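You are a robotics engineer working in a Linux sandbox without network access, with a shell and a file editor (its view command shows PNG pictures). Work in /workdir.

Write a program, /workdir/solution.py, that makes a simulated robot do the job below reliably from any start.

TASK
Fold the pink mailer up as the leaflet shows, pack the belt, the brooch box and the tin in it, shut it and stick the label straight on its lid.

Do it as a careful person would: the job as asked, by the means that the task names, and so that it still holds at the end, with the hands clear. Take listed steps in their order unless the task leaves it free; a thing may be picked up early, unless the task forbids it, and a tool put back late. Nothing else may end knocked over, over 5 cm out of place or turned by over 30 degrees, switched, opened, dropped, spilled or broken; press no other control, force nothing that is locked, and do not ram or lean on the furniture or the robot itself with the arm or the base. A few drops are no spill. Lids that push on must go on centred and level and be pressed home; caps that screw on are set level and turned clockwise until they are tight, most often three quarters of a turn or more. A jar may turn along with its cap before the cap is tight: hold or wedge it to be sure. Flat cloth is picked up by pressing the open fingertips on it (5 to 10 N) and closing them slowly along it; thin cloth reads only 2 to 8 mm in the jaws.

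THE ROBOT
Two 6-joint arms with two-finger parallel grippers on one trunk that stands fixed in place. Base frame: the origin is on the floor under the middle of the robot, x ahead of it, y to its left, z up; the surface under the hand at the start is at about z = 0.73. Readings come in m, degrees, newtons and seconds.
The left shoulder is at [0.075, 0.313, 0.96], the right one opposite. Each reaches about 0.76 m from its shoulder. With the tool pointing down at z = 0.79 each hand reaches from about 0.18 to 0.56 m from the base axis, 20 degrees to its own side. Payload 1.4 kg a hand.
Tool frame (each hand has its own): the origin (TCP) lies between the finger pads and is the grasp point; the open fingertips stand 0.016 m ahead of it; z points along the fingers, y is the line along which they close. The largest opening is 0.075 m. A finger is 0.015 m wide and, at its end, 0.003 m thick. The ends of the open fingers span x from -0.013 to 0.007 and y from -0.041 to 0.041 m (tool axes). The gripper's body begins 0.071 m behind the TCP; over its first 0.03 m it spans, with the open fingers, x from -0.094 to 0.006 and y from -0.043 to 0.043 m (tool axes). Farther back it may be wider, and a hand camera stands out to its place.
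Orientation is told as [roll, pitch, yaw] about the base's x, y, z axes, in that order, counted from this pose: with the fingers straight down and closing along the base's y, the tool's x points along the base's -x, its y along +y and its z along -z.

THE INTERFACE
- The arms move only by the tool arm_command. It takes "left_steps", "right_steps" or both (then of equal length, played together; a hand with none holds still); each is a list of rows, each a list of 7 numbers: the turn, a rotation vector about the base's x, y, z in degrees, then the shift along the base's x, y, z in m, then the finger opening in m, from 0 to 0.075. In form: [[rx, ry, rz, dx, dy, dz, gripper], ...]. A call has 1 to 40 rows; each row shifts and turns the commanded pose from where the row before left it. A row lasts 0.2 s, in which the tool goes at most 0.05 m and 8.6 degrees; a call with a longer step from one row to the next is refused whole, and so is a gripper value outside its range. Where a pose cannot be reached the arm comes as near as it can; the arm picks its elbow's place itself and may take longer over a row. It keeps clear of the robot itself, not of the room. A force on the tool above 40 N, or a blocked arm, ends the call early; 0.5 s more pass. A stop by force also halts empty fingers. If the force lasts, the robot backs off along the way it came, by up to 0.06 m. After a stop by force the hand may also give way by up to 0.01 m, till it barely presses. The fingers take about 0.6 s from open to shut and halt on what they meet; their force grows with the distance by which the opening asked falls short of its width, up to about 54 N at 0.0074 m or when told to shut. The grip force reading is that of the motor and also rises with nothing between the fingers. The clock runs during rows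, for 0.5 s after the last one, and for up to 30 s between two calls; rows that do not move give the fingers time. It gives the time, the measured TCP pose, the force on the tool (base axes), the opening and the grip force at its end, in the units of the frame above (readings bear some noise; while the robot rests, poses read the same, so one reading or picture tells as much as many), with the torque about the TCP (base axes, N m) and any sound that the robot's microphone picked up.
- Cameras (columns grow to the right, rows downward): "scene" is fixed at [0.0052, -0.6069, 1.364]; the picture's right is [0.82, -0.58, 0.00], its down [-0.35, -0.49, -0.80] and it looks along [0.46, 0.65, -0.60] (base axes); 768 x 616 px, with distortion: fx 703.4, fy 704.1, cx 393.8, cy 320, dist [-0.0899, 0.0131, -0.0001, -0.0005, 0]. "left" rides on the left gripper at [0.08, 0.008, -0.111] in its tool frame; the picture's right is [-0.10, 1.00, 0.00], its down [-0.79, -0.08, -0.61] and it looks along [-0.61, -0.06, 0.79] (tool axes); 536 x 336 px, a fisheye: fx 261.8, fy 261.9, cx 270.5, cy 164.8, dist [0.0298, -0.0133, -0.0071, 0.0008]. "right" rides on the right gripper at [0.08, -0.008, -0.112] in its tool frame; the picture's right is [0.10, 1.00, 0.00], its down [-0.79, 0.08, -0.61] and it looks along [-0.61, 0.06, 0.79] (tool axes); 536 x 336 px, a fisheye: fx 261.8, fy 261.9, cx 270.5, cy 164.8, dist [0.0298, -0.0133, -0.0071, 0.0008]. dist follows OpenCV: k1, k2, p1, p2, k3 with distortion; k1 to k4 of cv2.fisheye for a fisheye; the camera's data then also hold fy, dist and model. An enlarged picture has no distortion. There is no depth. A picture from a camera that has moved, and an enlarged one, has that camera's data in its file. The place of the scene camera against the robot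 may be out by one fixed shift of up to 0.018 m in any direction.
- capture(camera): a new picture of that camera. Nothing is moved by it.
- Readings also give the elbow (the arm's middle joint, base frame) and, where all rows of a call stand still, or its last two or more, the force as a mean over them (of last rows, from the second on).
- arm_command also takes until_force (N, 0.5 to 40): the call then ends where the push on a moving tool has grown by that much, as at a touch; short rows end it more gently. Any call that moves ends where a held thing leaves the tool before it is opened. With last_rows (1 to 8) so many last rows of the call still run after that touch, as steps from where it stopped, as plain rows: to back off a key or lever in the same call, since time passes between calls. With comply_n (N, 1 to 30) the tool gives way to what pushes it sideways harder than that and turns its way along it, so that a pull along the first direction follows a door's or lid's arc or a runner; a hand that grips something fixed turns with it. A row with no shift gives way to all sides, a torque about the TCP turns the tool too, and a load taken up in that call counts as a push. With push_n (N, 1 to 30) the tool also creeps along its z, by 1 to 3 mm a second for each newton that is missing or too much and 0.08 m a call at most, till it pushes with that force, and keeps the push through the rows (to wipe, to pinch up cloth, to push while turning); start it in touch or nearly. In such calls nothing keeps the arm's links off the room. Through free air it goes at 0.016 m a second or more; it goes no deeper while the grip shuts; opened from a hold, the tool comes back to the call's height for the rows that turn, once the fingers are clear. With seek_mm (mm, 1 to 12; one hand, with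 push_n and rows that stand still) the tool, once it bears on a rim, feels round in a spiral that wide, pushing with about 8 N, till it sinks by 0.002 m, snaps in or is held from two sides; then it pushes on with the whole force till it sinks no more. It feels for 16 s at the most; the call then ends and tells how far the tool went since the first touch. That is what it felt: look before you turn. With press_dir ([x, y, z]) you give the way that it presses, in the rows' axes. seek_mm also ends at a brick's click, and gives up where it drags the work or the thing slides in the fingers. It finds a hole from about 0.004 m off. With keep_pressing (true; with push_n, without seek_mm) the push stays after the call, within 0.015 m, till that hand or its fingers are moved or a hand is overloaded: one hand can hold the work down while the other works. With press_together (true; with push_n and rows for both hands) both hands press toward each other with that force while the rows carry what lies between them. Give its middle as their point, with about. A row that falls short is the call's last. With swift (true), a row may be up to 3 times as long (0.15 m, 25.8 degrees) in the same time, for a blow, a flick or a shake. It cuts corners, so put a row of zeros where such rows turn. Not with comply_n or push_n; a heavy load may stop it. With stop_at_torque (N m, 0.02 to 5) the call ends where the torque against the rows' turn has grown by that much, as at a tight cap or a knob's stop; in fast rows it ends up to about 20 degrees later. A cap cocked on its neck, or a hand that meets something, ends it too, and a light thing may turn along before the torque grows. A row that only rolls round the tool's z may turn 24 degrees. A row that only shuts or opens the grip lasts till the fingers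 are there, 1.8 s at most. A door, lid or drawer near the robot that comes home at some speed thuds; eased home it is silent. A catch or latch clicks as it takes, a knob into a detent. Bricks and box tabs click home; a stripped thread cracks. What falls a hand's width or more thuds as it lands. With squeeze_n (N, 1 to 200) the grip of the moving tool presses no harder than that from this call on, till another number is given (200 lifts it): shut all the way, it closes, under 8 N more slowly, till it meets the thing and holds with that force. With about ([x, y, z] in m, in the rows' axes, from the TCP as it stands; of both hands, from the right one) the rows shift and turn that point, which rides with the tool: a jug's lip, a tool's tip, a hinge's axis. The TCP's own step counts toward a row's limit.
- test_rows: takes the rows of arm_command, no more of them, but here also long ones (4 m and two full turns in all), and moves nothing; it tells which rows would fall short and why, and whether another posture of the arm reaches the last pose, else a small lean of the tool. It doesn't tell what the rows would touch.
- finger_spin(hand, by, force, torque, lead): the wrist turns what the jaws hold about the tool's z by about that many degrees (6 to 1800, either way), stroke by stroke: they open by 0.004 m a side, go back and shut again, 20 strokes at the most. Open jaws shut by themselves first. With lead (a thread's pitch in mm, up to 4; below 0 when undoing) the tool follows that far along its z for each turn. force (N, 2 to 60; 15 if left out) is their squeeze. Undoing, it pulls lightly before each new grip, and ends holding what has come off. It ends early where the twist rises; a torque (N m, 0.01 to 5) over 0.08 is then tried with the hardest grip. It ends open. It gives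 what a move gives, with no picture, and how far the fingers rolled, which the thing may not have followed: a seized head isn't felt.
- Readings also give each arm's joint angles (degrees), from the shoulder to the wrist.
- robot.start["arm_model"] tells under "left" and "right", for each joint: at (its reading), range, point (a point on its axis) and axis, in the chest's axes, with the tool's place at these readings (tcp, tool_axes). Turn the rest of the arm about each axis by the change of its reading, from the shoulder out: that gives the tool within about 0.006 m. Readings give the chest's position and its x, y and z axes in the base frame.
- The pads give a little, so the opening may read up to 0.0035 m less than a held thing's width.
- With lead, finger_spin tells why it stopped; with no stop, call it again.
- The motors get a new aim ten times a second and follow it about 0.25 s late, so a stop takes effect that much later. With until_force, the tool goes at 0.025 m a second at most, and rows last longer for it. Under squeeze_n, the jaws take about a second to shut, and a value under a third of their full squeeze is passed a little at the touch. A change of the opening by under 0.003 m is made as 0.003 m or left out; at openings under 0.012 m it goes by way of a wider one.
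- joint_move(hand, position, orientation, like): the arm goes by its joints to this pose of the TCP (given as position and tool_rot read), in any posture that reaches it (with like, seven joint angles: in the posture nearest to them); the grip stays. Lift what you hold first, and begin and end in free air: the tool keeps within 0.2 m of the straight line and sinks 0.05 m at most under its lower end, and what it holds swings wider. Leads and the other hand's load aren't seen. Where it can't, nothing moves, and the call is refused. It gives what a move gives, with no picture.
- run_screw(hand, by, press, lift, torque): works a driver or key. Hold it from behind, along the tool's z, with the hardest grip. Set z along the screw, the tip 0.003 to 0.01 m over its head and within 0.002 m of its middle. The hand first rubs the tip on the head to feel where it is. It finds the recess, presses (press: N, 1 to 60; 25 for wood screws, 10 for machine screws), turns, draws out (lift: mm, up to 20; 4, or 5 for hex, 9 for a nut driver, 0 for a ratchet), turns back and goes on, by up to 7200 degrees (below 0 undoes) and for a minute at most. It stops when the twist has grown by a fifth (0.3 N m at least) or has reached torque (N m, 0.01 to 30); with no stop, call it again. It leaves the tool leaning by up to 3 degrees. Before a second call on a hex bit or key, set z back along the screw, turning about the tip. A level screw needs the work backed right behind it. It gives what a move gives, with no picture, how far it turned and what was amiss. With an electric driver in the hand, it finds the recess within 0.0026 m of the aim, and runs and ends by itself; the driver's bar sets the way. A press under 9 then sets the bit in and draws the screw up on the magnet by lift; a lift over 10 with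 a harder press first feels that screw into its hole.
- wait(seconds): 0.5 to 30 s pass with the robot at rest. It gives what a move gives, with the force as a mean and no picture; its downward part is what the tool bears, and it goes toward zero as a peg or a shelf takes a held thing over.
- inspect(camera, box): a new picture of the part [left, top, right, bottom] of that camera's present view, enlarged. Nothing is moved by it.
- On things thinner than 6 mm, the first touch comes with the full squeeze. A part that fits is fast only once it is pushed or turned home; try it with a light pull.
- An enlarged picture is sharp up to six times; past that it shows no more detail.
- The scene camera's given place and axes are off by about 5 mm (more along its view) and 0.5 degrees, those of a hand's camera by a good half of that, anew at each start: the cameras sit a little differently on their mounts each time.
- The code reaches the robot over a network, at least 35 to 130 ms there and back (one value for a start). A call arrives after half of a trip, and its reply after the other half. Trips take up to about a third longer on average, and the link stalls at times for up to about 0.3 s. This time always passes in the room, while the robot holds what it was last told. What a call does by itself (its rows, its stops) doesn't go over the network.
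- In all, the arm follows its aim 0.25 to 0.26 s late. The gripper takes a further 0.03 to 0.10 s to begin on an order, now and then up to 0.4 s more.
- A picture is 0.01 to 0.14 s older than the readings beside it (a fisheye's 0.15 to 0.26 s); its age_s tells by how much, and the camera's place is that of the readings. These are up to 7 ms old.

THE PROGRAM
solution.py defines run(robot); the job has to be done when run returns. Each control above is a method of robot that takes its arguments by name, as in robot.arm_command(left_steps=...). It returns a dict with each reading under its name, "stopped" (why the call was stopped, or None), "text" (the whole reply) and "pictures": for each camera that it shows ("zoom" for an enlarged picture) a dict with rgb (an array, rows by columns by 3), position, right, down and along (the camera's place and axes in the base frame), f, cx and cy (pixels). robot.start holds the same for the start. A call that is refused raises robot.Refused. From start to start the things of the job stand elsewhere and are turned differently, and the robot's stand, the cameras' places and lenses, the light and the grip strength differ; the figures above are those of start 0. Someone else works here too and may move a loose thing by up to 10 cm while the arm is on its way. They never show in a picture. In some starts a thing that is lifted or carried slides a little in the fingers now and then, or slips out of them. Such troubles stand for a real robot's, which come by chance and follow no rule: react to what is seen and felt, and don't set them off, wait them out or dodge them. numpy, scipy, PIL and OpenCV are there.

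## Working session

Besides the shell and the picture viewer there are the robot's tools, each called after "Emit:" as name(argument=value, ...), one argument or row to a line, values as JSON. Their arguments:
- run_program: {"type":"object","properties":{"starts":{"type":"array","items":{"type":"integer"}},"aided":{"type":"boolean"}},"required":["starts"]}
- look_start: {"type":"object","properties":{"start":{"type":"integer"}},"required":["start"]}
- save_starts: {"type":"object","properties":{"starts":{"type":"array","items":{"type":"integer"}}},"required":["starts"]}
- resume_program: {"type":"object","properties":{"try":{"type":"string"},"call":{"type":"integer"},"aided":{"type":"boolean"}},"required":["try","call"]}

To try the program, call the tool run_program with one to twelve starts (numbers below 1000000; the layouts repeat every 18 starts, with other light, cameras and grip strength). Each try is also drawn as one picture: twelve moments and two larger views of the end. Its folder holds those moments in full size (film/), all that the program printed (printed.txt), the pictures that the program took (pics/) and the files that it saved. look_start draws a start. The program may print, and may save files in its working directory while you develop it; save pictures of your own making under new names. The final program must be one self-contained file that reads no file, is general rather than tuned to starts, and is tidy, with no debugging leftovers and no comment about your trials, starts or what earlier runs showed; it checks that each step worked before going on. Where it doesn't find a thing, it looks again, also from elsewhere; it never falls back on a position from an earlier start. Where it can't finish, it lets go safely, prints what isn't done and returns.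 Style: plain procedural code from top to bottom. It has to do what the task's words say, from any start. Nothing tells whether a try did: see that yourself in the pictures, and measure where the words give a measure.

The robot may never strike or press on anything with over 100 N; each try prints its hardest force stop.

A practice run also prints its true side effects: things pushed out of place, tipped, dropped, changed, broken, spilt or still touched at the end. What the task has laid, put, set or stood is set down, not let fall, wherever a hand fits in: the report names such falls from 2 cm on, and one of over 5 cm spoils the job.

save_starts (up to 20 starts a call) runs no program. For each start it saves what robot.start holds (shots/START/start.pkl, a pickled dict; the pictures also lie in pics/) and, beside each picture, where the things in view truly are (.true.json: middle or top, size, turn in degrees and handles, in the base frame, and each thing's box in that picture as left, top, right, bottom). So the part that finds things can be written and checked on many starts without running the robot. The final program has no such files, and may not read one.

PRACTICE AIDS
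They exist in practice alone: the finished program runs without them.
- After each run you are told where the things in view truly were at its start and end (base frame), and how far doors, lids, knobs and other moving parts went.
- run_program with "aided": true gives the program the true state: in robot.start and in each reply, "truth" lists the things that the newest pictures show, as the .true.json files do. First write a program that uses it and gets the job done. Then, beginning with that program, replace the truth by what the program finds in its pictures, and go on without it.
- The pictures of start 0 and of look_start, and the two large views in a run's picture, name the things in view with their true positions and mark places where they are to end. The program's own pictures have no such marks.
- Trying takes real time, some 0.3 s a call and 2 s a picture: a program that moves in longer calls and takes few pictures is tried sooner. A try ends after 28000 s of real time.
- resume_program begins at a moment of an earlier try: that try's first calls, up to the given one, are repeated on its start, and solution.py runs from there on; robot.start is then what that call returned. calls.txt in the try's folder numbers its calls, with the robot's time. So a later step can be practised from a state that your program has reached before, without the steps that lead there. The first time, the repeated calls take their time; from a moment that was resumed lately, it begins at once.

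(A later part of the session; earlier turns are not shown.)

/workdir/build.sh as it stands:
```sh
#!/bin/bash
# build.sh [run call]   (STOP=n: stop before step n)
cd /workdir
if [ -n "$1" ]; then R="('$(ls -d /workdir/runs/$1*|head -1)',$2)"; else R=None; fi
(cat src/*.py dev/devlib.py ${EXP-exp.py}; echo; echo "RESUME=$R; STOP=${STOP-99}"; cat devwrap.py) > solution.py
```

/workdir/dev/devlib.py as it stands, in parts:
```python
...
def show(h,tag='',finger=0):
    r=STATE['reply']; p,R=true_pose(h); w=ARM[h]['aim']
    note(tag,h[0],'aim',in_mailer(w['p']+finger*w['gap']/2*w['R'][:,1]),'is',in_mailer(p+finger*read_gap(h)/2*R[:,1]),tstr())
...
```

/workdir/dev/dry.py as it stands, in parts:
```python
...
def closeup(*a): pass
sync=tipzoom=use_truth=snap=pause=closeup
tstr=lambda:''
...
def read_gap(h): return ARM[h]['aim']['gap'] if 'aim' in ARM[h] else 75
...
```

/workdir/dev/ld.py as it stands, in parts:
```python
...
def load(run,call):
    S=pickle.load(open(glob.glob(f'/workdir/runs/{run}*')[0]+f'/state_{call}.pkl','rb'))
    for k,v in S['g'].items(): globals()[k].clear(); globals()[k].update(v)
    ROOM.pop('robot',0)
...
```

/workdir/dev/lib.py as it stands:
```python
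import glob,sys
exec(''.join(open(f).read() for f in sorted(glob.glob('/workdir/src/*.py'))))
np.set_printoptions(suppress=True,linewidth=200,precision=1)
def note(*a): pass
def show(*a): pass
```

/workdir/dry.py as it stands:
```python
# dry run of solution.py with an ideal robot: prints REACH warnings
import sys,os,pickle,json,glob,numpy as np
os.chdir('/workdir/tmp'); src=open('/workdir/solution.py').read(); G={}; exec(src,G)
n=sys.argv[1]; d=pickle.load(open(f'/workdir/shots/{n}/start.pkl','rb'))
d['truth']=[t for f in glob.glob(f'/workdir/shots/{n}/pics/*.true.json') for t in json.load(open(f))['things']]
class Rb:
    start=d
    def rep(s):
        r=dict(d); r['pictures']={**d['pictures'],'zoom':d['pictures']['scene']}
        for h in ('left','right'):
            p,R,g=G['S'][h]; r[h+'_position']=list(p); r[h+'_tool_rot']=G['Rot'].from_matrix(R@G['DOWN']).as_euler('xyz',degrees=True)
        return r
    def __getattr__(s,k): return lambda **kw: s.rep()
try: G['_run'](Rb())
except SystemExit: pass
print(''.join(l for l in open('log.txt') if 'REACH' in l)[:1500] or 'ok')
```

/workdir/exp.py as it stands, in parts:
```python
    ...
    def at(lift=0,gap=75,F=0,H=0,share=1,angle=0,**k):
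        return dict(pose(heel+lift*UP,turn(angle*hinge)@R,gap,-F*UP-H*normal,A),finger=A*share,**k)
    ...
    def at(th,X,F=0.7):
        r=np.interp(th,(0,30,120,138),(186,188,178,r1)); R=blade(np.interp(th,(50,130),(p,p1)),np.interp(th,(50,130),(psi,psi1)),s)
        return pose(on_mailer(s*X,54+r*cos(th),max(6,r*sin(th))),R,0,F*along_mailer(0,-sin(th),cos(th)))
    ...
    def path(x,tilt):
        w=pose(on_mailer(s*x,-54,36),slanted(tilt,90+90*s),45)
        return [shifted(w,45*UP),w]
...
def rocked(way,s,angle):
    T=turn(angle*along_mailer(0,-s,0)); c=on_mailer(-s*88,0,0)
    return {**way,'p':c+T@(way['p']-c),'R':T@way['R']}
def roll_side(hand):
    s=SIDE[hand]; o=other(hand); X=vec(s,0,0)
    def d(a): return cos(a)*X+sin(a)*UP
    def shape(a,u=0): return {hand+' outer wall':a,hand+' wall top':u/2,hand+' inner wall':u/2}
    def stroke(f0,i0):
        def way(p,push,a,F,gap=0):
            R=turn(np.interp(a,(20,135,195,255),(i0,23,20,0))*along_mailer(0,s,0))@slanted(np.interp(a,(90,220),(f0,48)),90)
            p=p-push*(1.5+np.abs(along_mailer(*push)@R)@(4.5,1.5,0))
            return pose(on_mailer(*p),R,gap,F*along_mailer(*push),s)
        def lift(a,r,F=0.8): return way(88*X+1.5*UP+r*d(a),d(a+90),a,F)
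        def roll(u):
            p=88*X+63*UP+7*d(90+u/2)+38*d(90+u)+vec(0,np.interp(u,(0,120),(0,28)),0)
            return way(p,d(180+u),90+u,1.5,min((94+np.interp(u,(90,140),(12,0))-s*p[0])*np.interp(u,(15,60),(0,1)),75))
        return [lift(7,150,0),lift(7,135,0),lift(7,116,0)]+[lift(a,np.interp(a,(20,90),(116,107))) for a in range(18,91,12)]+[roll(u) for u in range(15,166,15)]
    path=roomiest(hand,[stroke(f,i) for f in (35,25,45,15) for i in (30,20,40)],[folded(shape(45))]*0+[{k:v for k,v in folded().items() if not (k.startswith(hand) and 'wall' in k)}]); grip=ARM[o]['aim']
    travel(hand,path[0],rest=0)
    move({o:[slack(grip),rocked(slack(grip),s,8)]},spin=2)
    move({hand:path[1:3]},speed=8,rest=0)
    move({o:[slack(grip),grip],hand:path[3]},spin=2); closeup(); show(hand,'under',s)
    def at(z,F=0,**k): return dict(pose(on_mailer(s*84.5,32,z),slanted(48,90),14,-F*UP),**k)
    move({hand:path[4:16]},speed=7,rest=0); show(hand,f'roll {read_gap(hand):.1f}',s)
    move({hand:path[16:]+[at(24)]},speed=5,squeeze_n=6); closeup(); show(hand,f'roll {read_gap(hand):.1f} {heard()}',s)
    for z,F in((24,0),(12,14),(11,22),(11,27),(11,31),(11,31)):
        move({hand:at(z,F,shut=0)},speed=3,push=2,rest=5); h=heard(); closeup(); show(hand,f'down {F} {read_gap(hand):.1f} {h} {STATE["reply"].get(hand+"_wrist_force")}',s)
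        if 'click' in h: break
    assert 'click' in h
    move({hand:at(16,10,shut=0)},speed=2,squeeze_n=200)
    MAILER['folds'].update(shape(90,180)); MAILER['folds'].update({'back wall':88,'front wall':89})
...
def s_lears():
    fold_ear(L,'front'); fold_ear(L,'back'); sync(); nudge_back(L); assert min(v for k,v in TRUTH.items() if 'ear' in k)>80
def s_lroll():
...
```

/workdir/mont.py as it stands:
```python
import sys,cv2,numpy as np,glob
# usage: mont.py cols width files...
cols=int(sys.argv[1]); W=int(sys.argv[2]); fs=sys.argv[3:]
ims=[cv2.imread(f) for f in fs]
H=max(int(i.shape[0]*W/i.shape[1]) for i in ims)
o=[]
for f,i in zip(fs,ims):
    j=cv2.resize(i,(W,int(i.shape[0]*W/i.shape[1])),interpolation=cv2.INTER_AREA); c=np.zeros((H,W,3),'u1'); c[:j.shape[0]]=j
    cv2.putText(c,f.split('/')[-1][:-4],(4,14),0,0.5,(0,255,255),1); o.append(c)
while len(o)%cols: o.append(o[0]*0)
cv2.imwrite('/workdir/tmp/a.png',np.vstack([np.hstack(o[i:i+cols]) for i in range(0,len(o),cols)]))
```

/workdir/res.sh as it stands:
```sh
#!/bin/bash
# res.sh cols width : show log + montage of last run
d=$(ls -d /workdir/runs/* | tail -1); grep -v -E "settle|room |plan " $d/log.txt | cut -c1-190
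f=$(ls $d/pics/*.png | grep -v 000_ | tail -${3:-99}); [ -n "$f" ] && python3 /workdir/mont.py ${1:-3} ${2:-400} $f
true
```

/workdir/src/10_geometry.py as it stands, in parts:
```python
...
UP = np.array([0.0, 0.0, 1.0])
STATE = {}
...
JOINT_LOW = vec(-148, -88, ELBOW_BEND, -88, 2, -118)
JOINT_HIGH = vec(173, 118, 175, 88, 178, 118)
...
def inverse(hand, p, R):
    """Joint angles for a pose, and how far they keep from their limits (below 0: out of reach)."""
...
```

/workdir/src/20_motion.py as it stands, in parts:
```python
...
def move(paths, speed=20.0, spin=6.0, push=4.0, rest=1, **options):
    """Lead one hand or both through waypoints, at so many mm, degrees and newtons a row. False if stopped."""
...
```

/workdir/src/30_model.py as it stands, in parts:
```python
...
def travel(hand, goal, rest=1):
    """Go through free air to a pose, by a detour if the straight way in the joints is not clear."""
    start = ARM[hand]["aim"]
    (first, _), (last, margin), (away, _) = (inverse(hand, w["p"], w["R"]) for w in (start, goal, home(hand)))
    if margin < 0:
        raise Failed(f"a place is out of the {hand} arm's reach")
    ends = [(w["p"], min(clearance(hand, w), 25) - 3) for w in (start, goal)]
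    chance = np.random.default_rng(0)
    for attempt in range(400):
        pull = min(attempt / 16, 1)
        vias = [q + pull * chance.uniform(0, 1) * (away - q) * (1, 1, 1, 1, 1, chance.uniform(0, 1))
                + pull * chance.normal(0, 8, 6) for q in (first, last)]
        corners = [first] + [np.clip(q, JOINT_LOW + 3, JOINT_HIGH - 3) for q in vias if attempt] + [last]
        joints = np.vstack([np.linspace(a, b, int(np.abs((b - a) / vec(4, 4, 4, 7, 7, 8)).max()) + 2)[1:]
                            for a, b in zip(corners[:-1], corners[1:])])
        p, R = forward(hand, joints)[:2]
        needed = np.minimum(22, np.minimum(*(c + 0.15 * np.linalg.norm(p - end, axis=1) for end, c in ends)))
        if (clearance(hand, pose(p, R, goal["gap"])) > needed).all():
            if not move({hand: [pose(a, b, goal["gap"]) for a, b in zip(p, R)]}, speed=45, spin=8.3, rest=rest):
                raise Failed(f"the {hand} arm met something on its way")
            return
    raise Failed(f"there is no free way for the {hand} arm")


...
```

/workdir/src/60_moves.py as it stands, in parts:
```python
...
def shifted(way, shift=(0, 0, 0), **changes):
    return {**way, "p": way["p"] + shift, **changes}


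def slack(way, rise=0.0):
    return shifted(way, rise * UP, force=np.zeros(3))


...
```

```bash
cd /workdir && python3 - <<'E'
s=open('src/30_model.py').read()
old=s[s.index("        vias = [q + pull"):s.index("        joints = np.vstack([np.linspace")]
new='''        leads = [inverse(hand, w["p"] + pull * (chance.uniform(0, 70) * UP - chance.uniform(0, 90) * w["R"][:, 2]), w["R"])[0]
                 for w in (start, goal)]
        vias = [q + pull * chance.uniform(0, 1) * (away - q) * (1, 1, 1, 1, 1, chance.uniform(0, 1))
                + pull * chance.normal(0, 8, 6) for q in leads]
        vias = [leads[0], *vias, leads[1]] if attempt % 2 == 0 else leads
        corners = [first] + [np.clip(q, JOINT_LOW + 3, JOINT_HIGH - 3) for q in vias if attempt] + [last]
'''
s=s.replace(old,new).replace("pull = min(attempt / 16, 1)","pull = min(0.3 + attempt / 16, 1)")
open('src/30_model.py','w').write(s)
E
python3 dev/dry.py 037 312 | tail -22
```

```text
-- s_rears
  room left 0.0
    worst p[-38. -54.  81.] tilt38 head-0 cam-180 gap45 ik53 room94 +hands94 cardshort-24@[ 4. -2. -3.]
  plan right 162
    0 p[147. -72.  36.] tilt34 head150 cam-146 gap0 ik14 room39 +hands39 cardshort-22@[ 4.  2. -3.]
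    14 p[ 50. -34.  12.] tilt45 head165 cam-116 gap0 ik32 room31 +hands31 cardshort7@[ -4. -10. -55.]
  plan right 526
    0 p[147.  74.  33.] tilt34 head-150 cam-60 gap0 ik22 room25 +hands25 cardshort-13@[  -9.   27. -102.]
    14 p[49. 37. 15.] tilt56 head150 cam-129 gap0 ik34 room44 +hands44 cardshort5@[ -79.  -27. -102.]
  room right 0.0
    worst p[ 38. -54.  81.] tilt38 head180 cam-0 gap45 ik41 room93 +hands93 cardshort-30@[ 4.  2. -3.]
  (9 s)
-- s_lears
  plan left 199
    0 p[-147.  -72.   36.] tilt23 head30 cam-32 gap0 ik21 room45 +hands45 cardshort-21@[  4.  -2. -10.]
    14 p[-50. -34.  12.] tilt45 head15 cam-64 gap0 ik34 room33 +hands33 cardshort7@[ -4.  10. -55.]
  plan left 143
    0 p[-147.   74.   33.] tilt45 head-15 cam-94 gap0 ik35 room37 +hands37 cardshort-16@[ 4. -2. -3.]
    14 p[-49.  37.  15.] tilt56 head30 cam-51 gap0 ik33 room45 +hands45 cardshort5@[ -79.   27. -102.]
  plan left 9
    0 p[-150.   97.  121.] tilt45 head-15 cam-105 gap0 ik16 room130 +hands130 cardshort-28@[ 4. -2. -3.]
    7 p[-100.   45.  126.] tilt45 head-15 cam-105 gap0 ik32 room151 +hands124 cardshort-2@[ 4. -2. -3.]Traceback (most recent call last):
  File "/workdir/dev/dry.py", line 38, in <module>
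    try: s()
         ~^^
  File "<string>", line 169, in s_lears
AssertionError
```

```bash
cd /workdir && sed -i "s/assert min(v for k,v in TRUTH.items() if 'ear' in k)>80/expect(min(v for k,v in TRUTH.items() if 'ear' in k)>80)/; s/assert 'click' in h/expect('click' in h)/" exp.py && cat >> dev/devlib.py <<'E'
def expect(c): assert c
E
sed -i 's/^sync=tipzoom=/expect=sync=tipzoom=/' dev/dry.py; python3 dev/dry.py 037 312 | tail -7; ./build.sh 037 312
```

```text
  room left inf
    worst p[-237.    0.   15.] tilt45 head54 cam-71 gap0 ik16 room-2 +hands-2 cardshort-15@[ 4.  2. -3.]
    worst p[-237.    0.   15.] tilt40 head64 cam-77 gap0 ik17 room-2 +hands-2 cardshort-15@[ 4.  2. -3.]
    worst p[-237.    0.   15.] tilt51 head47 cam-66 gap0 ik17 room-2 +hands-2 cardshort-15@[ 4.  2. -3.]
    worst p[-237.    0.   16.] tilt38 head43 cam-77 gap0 ik27 room-2 +hands-2 cardshort-17@[ 4.  2. -3.]
    worst p[-237.    0.   16.] tilt32 head54 cam-81 gap0 ik27 room-2 +hands-2 cardshort-17@[ 4.  2. -3.]
    worst p[-237.    0.   16.] tilt46 head36 cam-73 gap0 ik28 room-2 +hands-2 cardshort-16@[ 4.  2. -3.]
```

Emit:
resume_program(
  try="037_start13",
  call=312,
  aided=true,
)

```text
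start 13: the program ran to its end; ended at 554 s after 109 calls; force stops 0; side effects: order box front is still touched; picture: runs/045_start13/film.png
truly, at the start (base frame, m): pink mailer middle [0.347, -0.066, 0.731], turned -88.0 degrees; belt middle [0.309, 0.276, 0.744], turned -87.0 degrees; pink mailer inside top [0.351, -0.066, 0.733], turned -88.0 degrees; brooch box middle [0.389, 0.281, 0.744], turned -83.0 degrees; tin middle [0.469, 0.285, 0.744], turned -87.0 degrees; label middle [0.414, -0.302, 0.805], turned -121.0 degrees; pink mailer front wall middle [0.263, -0.068, 0.731], turned to 0.0 degrees (shut 90.0, open 0.0); pink mailer back wall middle [0.432, -0.064, 0.731], turned to -0.0 degrees (shut 90.0, open 0.0); pink mailer right outer wall middle [0.35, -0.185, 0.731], turned to -0.0 degrees (shut 90.0, open 0.0); pink mailer right front ear middle [0.267, -0.177, 0.731], turned to -0.0 degrees (shut 90.0, open 0.0); pink mailer left outer wall middle [0.344, 0.053, 0.731], turned to -0.0 degrees (shut 90.0, open 0.0); pink mailer left front ear middle [0.261, 0.041, 0.731], turned to -0.0 degrees (shut 90.0, open 0.0); pink mailer right wall top middle [0.351, -0.219, 0.731], turned to 0.0 degrees (shut 90.0, open 0.0); pink mailer right back ear middle [0.433, -0.172, 0.731], turned to 0.0 degrees (shut 90.0, open 0.0); pink mailer left back ear middle [0.427, 0.045, 0.731], turned to 0.0 degrees (shut 90.0, open 0.0); pink mailer left wall top middle [0.343, 0.087, 0.731], turned to 0.0 degrees (shut 90.0, open 0.0)
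truly, at the end (base frame, m): pink mailer middle [0.351, -0.019, 0.731], turned -90.0 degrees; belt middle [0.309, 0.276, 0.744], turned -87.0 degrees; pink mailer inside top [0.355, -0.019, 0.733], turned -90.0 degrees; brooch box middle [0.389, 0.281, 0.744], turned -83.0 degrees; tin middle [0.469, 0.285, 0.744], turned -87.0 degrees; label middle [0.414, -0.302, 0.805], turned -121.0 degrees; pink mailer right front ear middle [0.32, -0.102, 0.761], turned to 94.2 degrees (shut 90.0, open 0.0); pink mailer front wall middle [0.296, -0.019, 0.762], turned to 88.7 degrees (shut 90.0, open 0.0); pink mailer left lid wing middle [0.421, 0.081, 0.844], turned to 1.2 degrees (shut 90.0, open 0.0); pink mailer right back ear middle [0.387, -0.102, 0.764], turned to 92.4 degrees (shut 90.0, open 0.0); pink mailer right outer wall middle [0.351, -0.138, 0.732], turned to 0.5 degrees (shut 90.0, open 0.0); pink mailer back wall middle [0.41, -0.018, 0.762], turned to 80.7 degrees (shut 90.0, open 0.0); pink mailer right wall top middle [0.352, -0.171, 0.732], turned to -0.4 degrees (shut 90.0, open 0.0); pink mailer left front ear middle [0.32, 0.064, 0.761], turned to 95.6 degrees (shut 90.0, open 0.0); pink mailer left back ear middle [0.386, 0.065, 0.764], turned to 94.7 degrees (shut 90.0, open 0.0); pink mailer lid middle [0.422, -0.018, 0.844], turned to 1.4 degrees (shut 90.0, open 0.0)
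truly, parts that move: pink mailer front wall turns from 90 (shut) to 0 (open) degrees: 0 at the start, 0 to 91.1 on the way, 88.7 at the end; pink mailer back wall turns from 90 (shut) to 0 (open) degrees: -0 at the start, -0 to 92.5 on the way, 80.7 at the end; pink mailer right outer wall turns from 90 (shut) to 0 (open) degrees: -0 at the start, -0 to 0.5 on the way, 0.5 at the end; pink mailer right front ear turns from 90 (shut) to 0 (open) degrees: -0 at the start, -0.9 to 163 on the way, 94.2 at the end; pink mailer left outer wall turns from 90 (shut) to 0 (open) degrees: -0 at the start, -0 to 0.3 on the way, 0.3 at the end; pink mailer left front ear turns from 90 (shut) to 0 (open) degrees: -0 at the start, -0.9 to 165.5 on the way, 95.6 at the end; pink mailer right wall top turns from 90 (shut) to 0 (open) degrees: 0 at the start, -0.4 to 0 on the way, -0.4 at the end; pink mailer right back ear turns from 90 (shut) to 0 (open) degrees: 0 at the start, -1.3 to 159.9 on the way, 92.4 at the end
FAILED Failed('there is no room for the left hand to work')
```

```bash
cd /workdir && ./res.sh 4 320 12
```

```text
312 ===== 5 s_rears
327 pinched 2.7 l aim [-38. -54.  36.] is [-35.5 -52.3  37.8] M[351 -69 732] -89 t0 bw=78 fw=89 lbe=-1 lfe=-1 llw=-1 l=1 rfe=-1
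330 sync M[351 -69 732] -89 t0 bw=78 fw=89 lbe=-1 lfe=-1 llw=-1 l=1 rfe=-1
333 sync M[345 -17 732] -89 t0 bw=77 fw=89 lbe=-1 lfe=-1 llw=-1 l=1 rfe=-1
340 ear r aim [102.1 -17.6  12.1] is [102.5 -21.1  11.2] M[345 -17 732] -89 t0 bw=77 fw=89 lfe=-1 rbe=-1 rfe=68
344 ear r aim [ 49.6 -34.4  11.8] is [ 49.4 -35.   11.8] M[345 -17 732] -89 t0 bw=77 fw=89 lfe=-1 rbe=-1 rfe=163
353 ear r aim [102.2  20.6  19.5] is [101.7  21.2  20.2] M[345 -17 732] -89 t0 bw=77 fw=89 lfe=-1 rbe=72 rfe=94
357 ear r aim [49.2 38.2 15.4] is [49.  39.8 15.1] M[345 -17 732] -89 t0 bw=72 fw=89 lfe=-1 l=1 rbe=160 rfe=94
360 sync M[345 -17 732] -89 t0 fw=89 lfe=-1 rbe=92 rfe=94
381 pinched 2.7 r aim [ 38. -54.  36.] is [ 35.2 -48.9  39.2] M[351 -17 732] -90 t1 bw=71 fw=88 lfe=-1 rbe=92 rfe=94
384 sync M[351 -19 732] -90 t0 bw=71 fw=89 lfe=-1 rbe=92 rfe=94
384 ===== 6 s_lears
391 ear l aim [-102.2  -17.7   12.3] is [-99.5 -22.1  10.7] M[351 -19 731] -90 t0 fw=89 lbe=-1 lfe=72 rbe=92 rfe=94
395 ear l aim [-49.6 -34.4  11.9] is [-46.8 -35.9  10.9] M[351 -19 731] -90 t0 bw=71 fw=89 lbe=-1 lfe=165 rbe=92 rfe=94
404 ear l aim [-102.6   22.9   22.9] is [-99.7  23.1  22.1] M[351 -19 732] -90 t0 fw=89 lbe=77 lfe=96 rbe=92 rfe=94
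408 ear l aim [-48.8  40.6  16.7] is [-47.3  42.5  15.1] M[351 -19 731] -90 t0 bw=71 fw=89 lbe=164 lfe=96 rbe=92 rfe=94
411 sync M[351 -19 731] -90 t0 fw=89 lbe=95 lfe=96 rbe=92 rfe=94
418 nudged l aim [-100.    45.1  126.3] is [-97.7  46.3 124.1] M[351 -19 734] -90 t2 bw=92 fw=91 lbe=95 llw=1 l=2 rbe=92 rfe=94 tf=1
421 left l aim [-150.   115.3  112.6] is [-148.8  115.4  111.8] M[351 -19 731] -90 t0 bw=81 fw=89 lbe=95 lfe=96 llw=1 l=1 rbe=92 rfe=94
421 ===== 7 s_lroll
421 EXC   File "solution.py", line 1237, in s_lroll
    roll_side(L); unpinch(Rr); sync()
    ~~~~~~~~~^^^
  File "solution.py", line 1183, in roll_side
    path=roomiest(hand,[stroke(f,i) for f in (35,25,45,15) for i in (30,20,40)],[folded(shape(45))]*0+[{k:v for k,v in folded().items() if not (k.startswith(hand) and 'wall' in k)}]); grip=A
  File "solution.py", line 518, in roomiest
```

View /workdir/tmp/a.png

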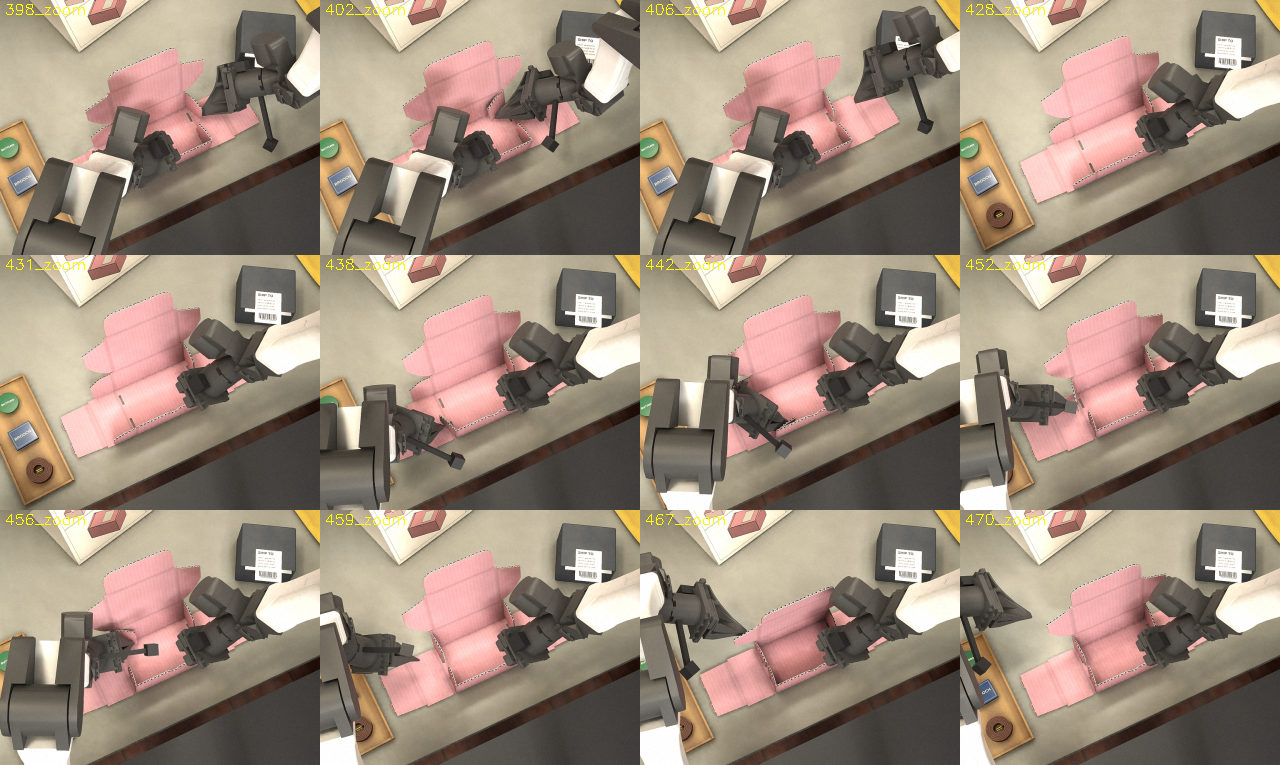

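```bash
cd /workdir
python3 - <<'E'
s=open('exp.py').read()
s=s.replace("[lift(7,150,0),lift(7,135,0),lift(7,116,0)]+[lift(a,np.interp(a,(20,90),(116,107))) for a in range(18,91,12)]","[shifted(lift(14,158,0),15*UP),lift(14,148,0),lift(14,116,0)]+[lift(a,np.interp(a,(20,90),(116,107))) for a in (22,32,43,54,66,78,90)]")
s=s.replace("rocked(slack(grip),s,8)]},spin=2)","rocked(slack(grip),s,13)]},spin=2.5); closeup(); show(o,'rocked')")
open('exp.py','w').write(s)
E
python3 dev/dry.py 045 421 | tail -7; ./build.sh 045 421
```

```text
-- s_lroll
  room left 41.127391874557766
    worst p[-232.   -0.   34.] tilt25 head38 cam-85 gap0 ik42 room14 +hands14 cardshort-36@[ 4.  2. -3.]
-- s_rroll
  room right 86.37825230326905
    worst p[79. 28. 28.] tilt48 head90 cam-90 gap23 ik34 room46 +hands12 cardshort-2@[-79.  14. -70.]
```

Emit:
resume_program(
  try="045_start13",
  call=421,
  aided=true,
)

```text
start 13: the program ran to its end; ended at 596 s after 33 calls; force stops 0; side effects: order box front is still touched; order box left side is still touched; order box left inner is still touched; order box left roll is still touched; picture: runs/046_start13/film.png
truly, at the start (base frame, m): pink mailer middle [0.347, -0.066, 0.731], turned -88.0 degrees; belt middle [0.309, 0.276, 0.744], turned -87.0 degrees; pink mailer inside top [0.351, -0.066, 0.733], turned -88.0 degrees; brooch box middle [0.389, 0.281, 0.744], turned -83.0 degrees; tin middle [0.469, 0.285, 0.744], turned -87.0 degrees; label middle [0.414, -0.302, 0.805], turned -121.0 degrees; pink mailer front wall middle [0.263, -0.068, 0.731], turned to 0.0 degrees (shut 90.0, open 0.0); pink mailer back wall middle [0.432, -0.064, 0.731], turned to -0.0 degrees (shut 90.0, open 0.0);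 pink mailer right outer wall middle [0.35, -0.185, 0.731], turned to -0.0 degrees (shut 90.0, open 0.0); pink mailer right front ear middle [0.267, -0.177, 0.731], turned to -0.0 degrees (shut 90.0, open 0.0); pink mailer left outer wall middle [0.344, 0.053, 0.731], turned to -0.0 degrees (shut 90.0, open 0.0); pink mailer left front ear middle [0.261, 0.041, 0.731], turned to -0.0 degrees (shut 90.0, open 0.0); pink mailer right wall top middle [0.351, -0.219, 0.731], turned to 0.0 degrees (shut 90.0, open 0.0); pink mailer right back ear middle [0.433, -0.172, 0.731], turned to 0.0 degrees (shut 90.0, open 0.0); pink mailer left back ear middle [0.427, 0.045, 0.731], turned to 0.0 degrees (shut 90.0, open 0.0); pink mailer left wall top middle [0.343, 0.087, 0.731], turned to 0.0 degrees (shut 90.0, open 0.0)
truly, at the end (base frame, m): pink mailer middle [0.35, -0.021, 0.731], turned -90.0 degrees; belt middle [0.309, 0.276, 0.744], turned -87.0 degrees; pink mailer inside top [0.354, -0.021, 0.733], turned -90.0 degrees; brooch box middle [0.389, 0.281, 0.744], turned -83.0 degrees; tin middle [0.469, 0.285, 0.744], turned -87.0 degrees; label middle [0.414, -0.302, 0.805], turned -121.0 degrees; pink mailer left back ear middle [0.385, 0.064, 0.764], turned to 89.7 degrees (shut 90.0, open 0.0); pink mailer left outer wall middle [0.351, 0.067, 0.762], turned to 90.1 degrees (shut 90.0, open 0.0); pink mailer left inner wall middle [0.351, 0.061, 0.765], turned to 114.2 degrees (shut 90.0, open 0.0); pink mailer left wall top middle [0.351, 0.064, 0.794], turned to 65.7 degrees (shut 90.0, open 0.0); pink mailer right front ear middle [0.319, -0.104, 0.761], turned to 94.1 degrees (shut 90.0, open 0.0); pink mailer front wall middle [0.296, -0.02, 0.762], turned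 to 89.8 degrees (shut 90.0, open 0.0); pink mailer left front ear middle [0.32, 0.064, 0.761], turned to 89.7 degrees (shut 90.0, open 0.0); pink mailer back wall middle [0.408, -0.021, 0.762], turned to 81.6 degrees (shut 90.0, open 0.0); pink mailer left lid wing middle [0.42, 0.078, 0.844], turned to 1.2 degrees (shut 90.0, open 0.0); pink mailer right back ear middle [0.384, -0.105, 0.764], turned to 92.3 degrees (shut 90.0, open 0.0)
truly, parts that move: pink mailer front wall turns from 90 (shut) to 0 (open) degrees: 0 at the start, 0 to 91.1 on the way, 89.8 at the end; pink mailer back wall turns from 90 (shut) to 0 (open) degrees: -0 at the start, -0 to 92.5 on the way, 81.6 at the end; pink mailer right outer wall turns from 90 (shut) to 0 (open) degrees: -0 at the start, -0 to 10.9 on the way, 0.8 at the end; pink mailer right front ear turns from 90 (shut) to 0 (open) degrees: -0 at the start, -0.9 to 163 on the way, 94.1 at the end; pink mailer left outer wall turns from 90 (shut) to 0 (open) degrees: -0 at the start, -0.3 to 90.5 on the way, 90.1 at the end; pink mailer left front ear turns from 90 (shut) to 0 (open) degrees: -0 at the start, -0.9 to 165.5 on the way, 89.7 at the end; pink mailer right wall top turns from 90 (shut) to 0 (open) degrees: 0 at the start, -0.4 to 1.3 on the way, 1.2 at the end; pink mailer right back ear turns from 90 (shut) to 0 (open) degrees: 0 at the start, -1.3 to 159.9 on the way, 92.3 at the end
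FAILED AssertionError()
```

```bash
cd /workdir && ./res.sh 4 320 8
```

```text
421 ===== 7 s_lroll
426 rocked r aim [ 46.4 -59.4  46.5] is [ 46.8 -56.8  49. ] M[348 -22 752] -89 t12 bw=80 fw=89 lfe=96 rbe=92 rfe=94 row=11 rwt=1
431 under l aim [-196.6    0.    41.7] is [-197.1    0.5   42.1] M[350 -21 732] -90 t0 bw=79 fw=90 liw=9 low=18 lwt=10 rbe=92 rfe=94 row=1 rwt=1
433 roll 61.9 l aim [-45.1  21.   72.6] is [-39.8  13.8  71. ] M[350 -21 731] -90 t0 fw=90 lbe=96 lfe=96 liw=14 llw=1 low=90 lwt=71 rbe=92 rfe=94 row=1
436 roll 16.0  l aim [-77.5  32.   24. ] is [-70.9  37.1  31.8] M[350 -21 731] -90 t0 bw=80 fw=90 lbe=89 lfe=89 liw=100 llw=1 low=89 lwt=69 rbe=92 rfe=94
439 down 0 9.9  [-0.7, 1.0, 4.0] l aim [-77.5  32.   24. ] is [-77.2  37.9  31. ] M[350 -21 731] -90 t0 bw=81 fw=90 lbe=90 lfe=90 liw=110 llw=1 low=90 lwt=68 rbe=92 rfe=94
442 down 14 8.7  [-1.6, 1.7, 25.3] l aim [-77.5  32.   12. ] is [-75.7  37.   19.4] M[350 -21 732] -90 t0 bw=81 fw=90 lbe=90 lfe=90 liw=115 llw=1 low=90 lwt=65 rbe=92 rfe=94
445 down 22 8.7  [-1.3, 1.0, 33.7] l aim [-77.5  32.   11. ] is [-78.6  35.4  15.8] M[350 -21 731] -90 t0 bw=82 fw=90 lbe=90 lfe=90 liw=115 llw=1 low=90 lwt=65 rbe=92 rfe=94
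448 down 27 8.7  [-1.7, 1.8, 32.9] l aim [-77.5  32.   11. ] is [-78.5  35.5  15.8] M[350 -21 731] -90 t0 bw=82 fw=90 lbe=90 lfe=90 liw=115 llw=1 low=90 lwt=65 rbe=92 rfe=94
451 down 31 8.7  [-1.4, 1.3, 33.4] l aim [-77.5  32.   11. ] is [-78.5  35.5  15.8] M[350 -21 731] -90 t0 bw=82 fw=90 lbe=90 lfe=90 liw=114 llw=1 low=90 lwt=66 rbe=92 rfe=94
454 down 31 8.7  [-1.5, 1.8, 33.5] l aim [-77.5  32.   11. ] is [-78.4  35.6  15.8] M[350 -21 731] -90 t0 bw=82 fw=90 lbe=90 lfe=90 liw=114 llw=1 low=90 lwt=66 rbe=92 rfe=94
454 EXC     ~~~~~~~~~^^^
  File "solution.py", line 1194, in roll_side
    expect('click' in h)
    ~~~~~~^^^^^^^^^^^^^^
  File "solution.py", line 1066, in expect
    def expect(c): assert c
                          ^
AssertionError
```

View /workdir/tmp/a.png

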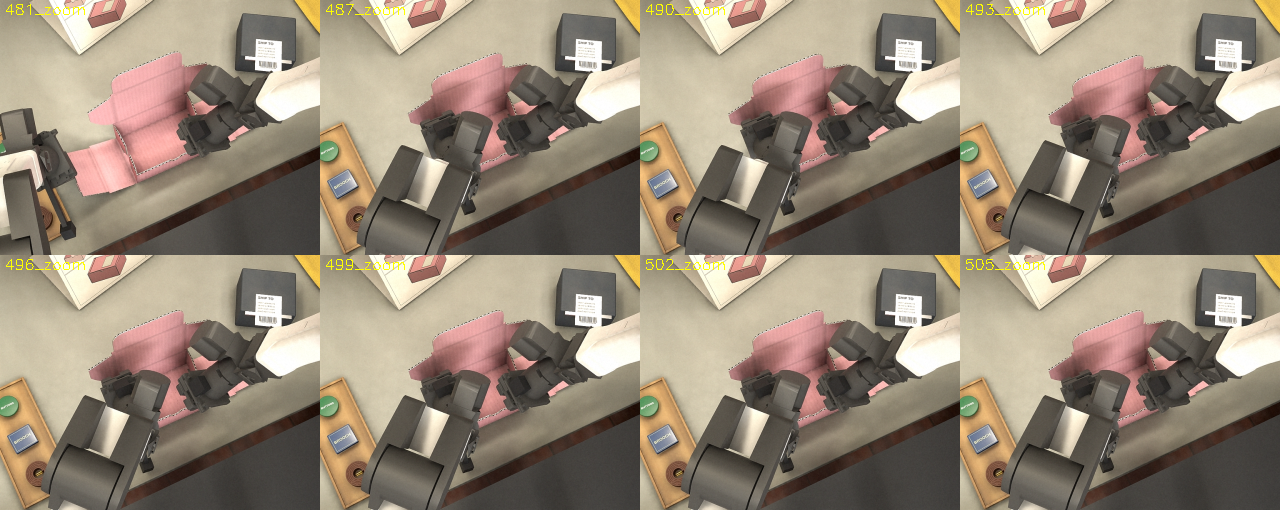

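```bash
cd /workdir && cat > dev/grip.py <<'E'
import sys,pickle,glob,numpy as np
f=open(glob.glob(f'/workdir/runs/{sys.argv[1]}*')[0]+'/replies.pkl','rb'); h=sys.argv[2]
while True:
    try: n,k,kw,r=pickle.load(f)
    except EOFError: break
    if k in('arm_command','wait') and int(sys.argv[3])<=n<=int(sys.argv[4]):
        print(n,round(r['time'],1),'gap',r[h+'_finger_gap'],'grip',r[h+'_grasp_force'],'F',r[h+'_wrist_force'],'T',r[h+'_wrist_torque'],'rot',r[h+'_tool_rot'],r[h+'_position'],{a:b for a,b in kw.items() if 'steps' not in a},r.get('heard') or '')
E
python3 dev/grip.py 043 left 430 452; python3 dev/grip.py 046 left 433 460
```

```text
432 571.5 gap 0.0182 grip 1.6 F [-2.1, 1.0, 2.3] T [-0.04, 0.12, 0.0] rot [0.4, -45.5, -1.8] [0.3705, 0.0169, 0.7617] {'squeeze_n': 6} 
435 574.2 gap 0.0091 grip 5.8 F [-2.3, 0.4, 3.5] T [-0.07, 0.07, 0.01] rot [1.4, -45.8, -2.1] [0.371, 0.0204, 0.7615] {'squeeze_n': 6} 
438 576.9 gap 0.0091 grip 5.2 F [-1.2, 1.0, 11.9] T [-0.06, 0.29, -0.06] rot [0.7, -46.3, -1.7] [0.3708, 0.0201, 0.7532] {} 
441 579.3 gap 0.0091 grip 5.4 F [-2.5, 3.7, 23.5] T [0.06, 0.98, 0.15] rot [0.9, -46.2, -2.0] [0.3699, 0.0197, 0.7517] {} 
444 581.7 gap 0.0091 grip 5.9 F [-3.1, 2.2, 29.7] T [0.13, 1.06, 0.33] rot [2.2, -45.4, -2.9] [0.3665, 0.0248, 0.7447] {} 
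447 584.1 gap 0.0095 grip 6.9 F [-4.3, 3.5, 33.4] T [0.07, 0.79, 0.34] rot [2.3, -45.4, -3.1] [0.3662, 0.025, 0.7433] {} click, click
450 586.7 gap 0.0095 grip 6.6 F [-1.5, 1.1, 0.3] T [-0.11, -0.12, 0.06] rot [1.0, -46.4, -1.6] [0.3732, 0.019, 0.7529] {} 
452 588.4 gap 0.0304 grip 0.0 F [-0.1, -0.9, -0.6] T [0.0, 0.01, 0.05] rot [1.0, -46.4, -1.7] [0.3752, 0.0165, 0.7555] {'squeeze_n': 200} 
433 575.0 gap 0.0619 grip 0.1 F [0.7, -0.3, 4.4] T [-0.11, 0.04, -0.06] rot [-25.6, -31.7, 12.3] [0.3569, 0.0568, 0.7991] {} 
435 579.2 gap 0.016 grip 3.9 F [-1.2, 1.4, 1.2] T [-0.15, -0.05, -0.09] rot [-1.0, -47.6, -0.9] [0.3792, 0.0624, 0.7683] {'squeeze_n': 6} 
438 581.9 gap 0.0099 grip 4.9 F [-0.7, 1.0, 4.0] T [-0.05, 0.02, -0.01] rot [-0.3, -47.6, -1.2] [0.38, 0.0655, 0.7676] {} 
441 585.3 gap 0.0087 grip 32.8 F [-1.6, 1.7, 25.3] T [0.28, 1.51, 0.16] rot [-0.2, -46.4, -2.3] [0.3747, 0.0669, 0.7511] {} 
444 588.1 gap 0.0087 grip 32.5 F [-1.3, 1.0, 33.7] T [0.38, 1.81, 0.23] rot [1.2, -45.3, -3.3] [0.3705, 0.0716, 0.7451] {} 
447 590.7 gap 0.0087 grip 32.1 F [-1.7, 1.8, 32.9] T [0.34, 1.85, 0.18] rot [1.1, -45.3, -3.3] [0.3706, 0.0715, 0.7451] {} 
450 593.1 gap 0.0087 grip 32.3 F [-1.4, 1.3, 33.4] T [0.33, 1.85, 0.25] rot [1.1, -45.3, -3.3] [0.3706, 0.0715, 0.7451] {} 
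453 595.3 gap 0.0087 grip 32.3 F [-1.5, 1.8, 33.5] T [0.34, 1.9, 0.23] rot [1.1, -45.3, -3.3] [0.3707, 0.0714, 0.7451] {} 
```

```bash
cd /workdir
python3 - <<'E'
s=open('exp.py').read()
s=s.replace("move({hand:at(z,F,shut=0)},speed=3,push=2,rest=5)","move({hand:at(z,F,shut=8.8)},speed=3,push=2,rest=5)")
s=s.replace("move({hand:path[16:]+[at(24)]},speed=5,squeeze_n=6)","move({hand:path[16:]+[at(24)]},speed=5)")
s=s.replace("f'down {F} {read_gap(hand):.1f} {h}","f'down {F} {read_gap(hand):.1f} {STATE[\"reply\"].get(hand+\"_grasp_force\")} {h}")
s=s.replace("((24,0),(12,14),(11,22),(11,27),(11,31),(11,31))","((24,0),(12,12),(11,18),(11,24),(11,24),(11,24))")
s=s.replace("move({hand:at(16,10,shut=0)},speed=2,squeeze_n=200)","move({hand:at(16,10,shut=5)},speed=2)")
open('exp.py','w').write(s)
E
./build.sh 045 421
```

```text
(no output)
```

Emit:
resume_program(
  try="045_start13",
  call=421,
  aided=true,
)

```text
start 13: the program ran to its end; ended at 596 s after 33 calls; force stops 4, the hardest at 44 N; side effects: order box front is still touched; order box left side is still touched; order box left inner is still touched; picture: runs/047_start13/film.png
truly, at the start (base frame, m): pink mailer middle [0.347, -0.066, 0.731], turned -88.0 degrees; belt middle [0.309, 0.276, 0.744], turned -87.0 degrees; pink mailer inside top [0.351, -0.066, 0.733], turned -88.0 degrees; brooch box middle [0.389, 0.281, 0.744], turned -83.0 degrees; tin middle [0.469, 0.285, 0.744], turned -87.0 degrees; label middle [0.414, -0.302, 0.805], turned -121.0 degrees; pink mailer front wall middle [0.263, -0.068, 0.731], turned to 0.0 degrees (shut 90.0, open 0.0); pink mailer back wall middle [0.432, -0.064, 0.731], turned to -0.0 degrees (shut 90.0, open 0.0);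 pink mailer right outer wall middle [0.35, -0.185, 0.731], turned to -0.0 degrees (shut 90.0, open 0.0); pink mailer right front ear middle [0.267, -0.177, 0.731], turned to -0.0 degrees (shut 90.0, open 0.0); pink mailer left outer wall middle [0.344, 0.053, 0.731], turned to -0.0 degrees (shut 90.0, open 0.0); pink mailer left front ear middle [0.261, 0.041, 0.731], turned to -0.0 degrees (shut 90.0, open 0.0); pink mailer right wall top middle [0.351, -0.219, 0.731], turned to 0.0 degrees (shut 90.0, open 0.0); pink mailer right back ear middle [0.433, -0.172, 0.731], turned to 0.0 degrees (shut 90.0, open 0.0); pink mailer left back ear middle [0.427, 0.045, 0.731], turned to 0.0 degrees (shut 90.0, open 0.0); pink mailer left wall top middle [0.343, 0.087, 0.731], turned to 0.0 degrees (shut 90.0, open 0.0)
truly, at the end (base frame, m): pink mailer middle [0.362, -0.023, 0.733], turned -91.0 degrees; belt middle [0.309, 0.276, 0.744], turned -87.0 degrees; pink mailer inside top [0.366, -0.023, 0.734], turned -91.0 degrees; brooch box middle [0.389, 0.281, 0.744], turned -83.0 degrees; tin middle [0.469, 0.285, 0.744], turned -87.0 degrees; label middle [0.414, -0.302, 0.805], turned -121.0 degrees; pink mailer left back ear middle [0.398, 0.062, 0.765], turned to 89.9 degrees (shut 90.0, open 0.0); pink mailer left inner wall middle [0.363, 0.059, 0.766], turned to 114.0 degrees (shut 90.0, open 0.0); pink mailer left wall top middle [0.363, 0.062, 0.795], turned to 65.9 degrees (shut 90.0, open 0.0); pink mailer left outer wall middle [0.363, 0.065, 0.763], turned to 90.3 degrees (shut 90.0, open 0.0); pink mailer right front ear middle [0.33, -0.106, 0.762], turned to 94.1 degrees (shut 90.0, open 0.0); pink mailer front wall middle [0.307, -0.022, 0.762],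 turned to 87.9 degrees (shut 90.0, open 0.0); pink mailer left front ear middle [0.332, 0.062, 0.762], turned to 89.8 degrees (shut 90.0, open 0.0); pink mailer left lid wing middle [0.431, 0.076, 0.846], turned to 1.2 degrees (shut 90.0, open 0.0); pink mailer back wall middle [0.42, -0.024, 0.764], turned to 81.7 degrees (shut 90.0, open 0.0); pink mailer right back ear middle [0.396, -0.107, 0.765], turned to 92.3 degrees (shut 90.0, open 0.0)
truly, parts that move: pink mailer front wall turns from 90 (shut) to 0 (open) degrees: 0 at the start, 0 to 90 on the way, 87.9 at the end; pink mailer back wall turns from 90 (shut) to 0 (open) degrees: -0 at the start, -0 to 81.7 on the way, 81.7 at the end; pink mailer right outer wall turns from 90 (shut) to 0 (open) degrees: -0 at the start, -0 to 10.9 on the way, 0.8 at the end; pink mailer right front ear turns from 90 (shut) to 0 (open) degrees: -0 at the start, -0 to 94.2 on the way, 94.1 at the end; pink mailer left outer wall turns from 90 (shut) to 0 (open) degrees: -0 at the start, -0.3 to 90.5 on the way, 90.3 at the end; pink mailer left front ear turns from 90 (shut) to 0 (open) degrees: -0 at the start, -0 to 95.7 on the way, 89.8 at the end; pink mailer right wall top turns from 90 (shut) to 0 (open) degrees: 0 at the start, -0.4 to 1.3 on the way, 1.2 at the end; pink mailer right back ear turns from 90 (shut) to 0 (open) degrees: 0 at the start, 0 to 92.4 on the way, 92.3 at the end
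FAILED AssertionError()
```

```bash
cd /workdir && ./res.sh 4 320 8
```

```text
421 ===== 7 s_lroll
426 rocked r aim [ 46.4 -59.4  46.5] is [ 46.8 -56.8  49. ] M[348 -22 752] -89 t12 bw=80 fw=89 lfe=96 rbe=92 rfe=94 row=11 rwt=1
431 under l aim [-196.6    0.    41.7] is [-197.1    0.5   42.1] M[350 -21 732] -90 t0 bw=79 fw=90 liw=9 low=18 lwt=10 rbe=92 rfe=94 row=1 rwt=1
433 roll 61.9 l aim [-45.1  21.   72.6] is [-39.8  13.9  70.9] M[350 -21 731] -90 t0 bw=79 fw=90 lbe=96 lfe=96 liw=14 llw=1 low=90 lwt=71 rbe=92 rfe=94
435 STOP stopped in row 14 (left hand): the held thing left the tool; the commanded pose is now the measured one
436 roll 13.7  l aim [-74.2  38.8  38.3] is [-74.4  38.8  38.3] M[351 -20 732] -91 t0 bw=80 fw=90 lbe=90 lfe=91 liw=104 llw=1 low=90 lwt=67 rbe=92 rfe=94
438 STOP stopped in row 7 (left hand): the held thing left the tool; the commanded pose is now the measured one
439 down 0 8.4 56.6  [-0.4, -0.2, 0.1] l aim [-75.1  39.7  37.1] is [-77.9  39.7  37.1] M[352 -21 732] -91 t0 bw=81 fw=90 lbe=90 lfe=90 liw=112 llw=1 low=90 lwt=68 rbe=92 rfe=94
442 down 12 8.4 56.3  [-10.8, 4.3, 31.5] l aim [-77.5  32.   12. ] is [-76.9  42.4  34.4] M[353 -22 732] -91 t0 bw=82 fw=89 lbe=90 lfe=90 liw=113 llw=1 low=90 lwt=67 rbe=92 rfe=94
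444 STOP stopped in row 3 (left hand): the force on the tool passed its limit at 41 N (the readings are from after the stop); the commanded pose is now the measured one
445 down 18 8.4 56.6  [-0.8, 0.6, 0.9] l aim [-75.4  44.5  38.6] is [-78.2  44.5  38.6] M[356 -21 733] -91 t1 bw=82 fw=89 lbe=90 lfe=90 liw=113 llw=1 low=90 lwt=67 rbe=92 rfe=94
447 STOP stopped in row 10 (left hand): the force on the tool passed its limit at 44 N (the readings are from after the stop); the commanded pose is now the measured one
448 down 24 8.4 56.6  [-0.7, 0.8, 0.6] l aim [-75.1  47.1  39.5] is [-77.9  47.1  39.6] M[358 -22 733] -91 t1 bw=82 fw=89 lbe=90 lfe=90 liw=113 llw=1 low=90 lwt=67 rbe=92 rfe=94
450 STOP stopped in row 10 (left hand): the force on the tool passed its limit at 44 N (the readings are from after the stop); the commanded pose is now the measured one
451 down 24 8.4 56.7  [0.5, 0.9, -0.1] l aim [-74.3  49.7  39.2] is [-77.1  49.7  39.2] M[361 -23 733] -91 t1 bw=82 fw=88 lbe=90 lfe=90 liw=114 llw=1 low=90 lwt=66 rbe=92 rfe=94
453 STOP stopped in row 10 (left hand): the force on the tool passed its limit at 41 N (the readings are from after the stop); the commanded pose is now the measured one
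454 down 24 8.4 55.8  [0.0, 0.7, 0.8] l aim [-73.9  51.4  39.2] is [-76.7  51.4  39.2] M[362 -23 733] -91 t1 bw=82 fw=88 lbe=90 lfe=90 liw=114 llw=1 low=90 lwt=66 rbe=92 rfe=94
454 EXC     ~~~~~~~~~^^^
  File "solution.py", line 1194, in roll_side
    expect('click' in h)
    ~~~~~~^^^^^^^^^^^^^^
  File "solution.py", line 1066, in expect
    def expect(c): assert c
                          ^
AssertionError
```

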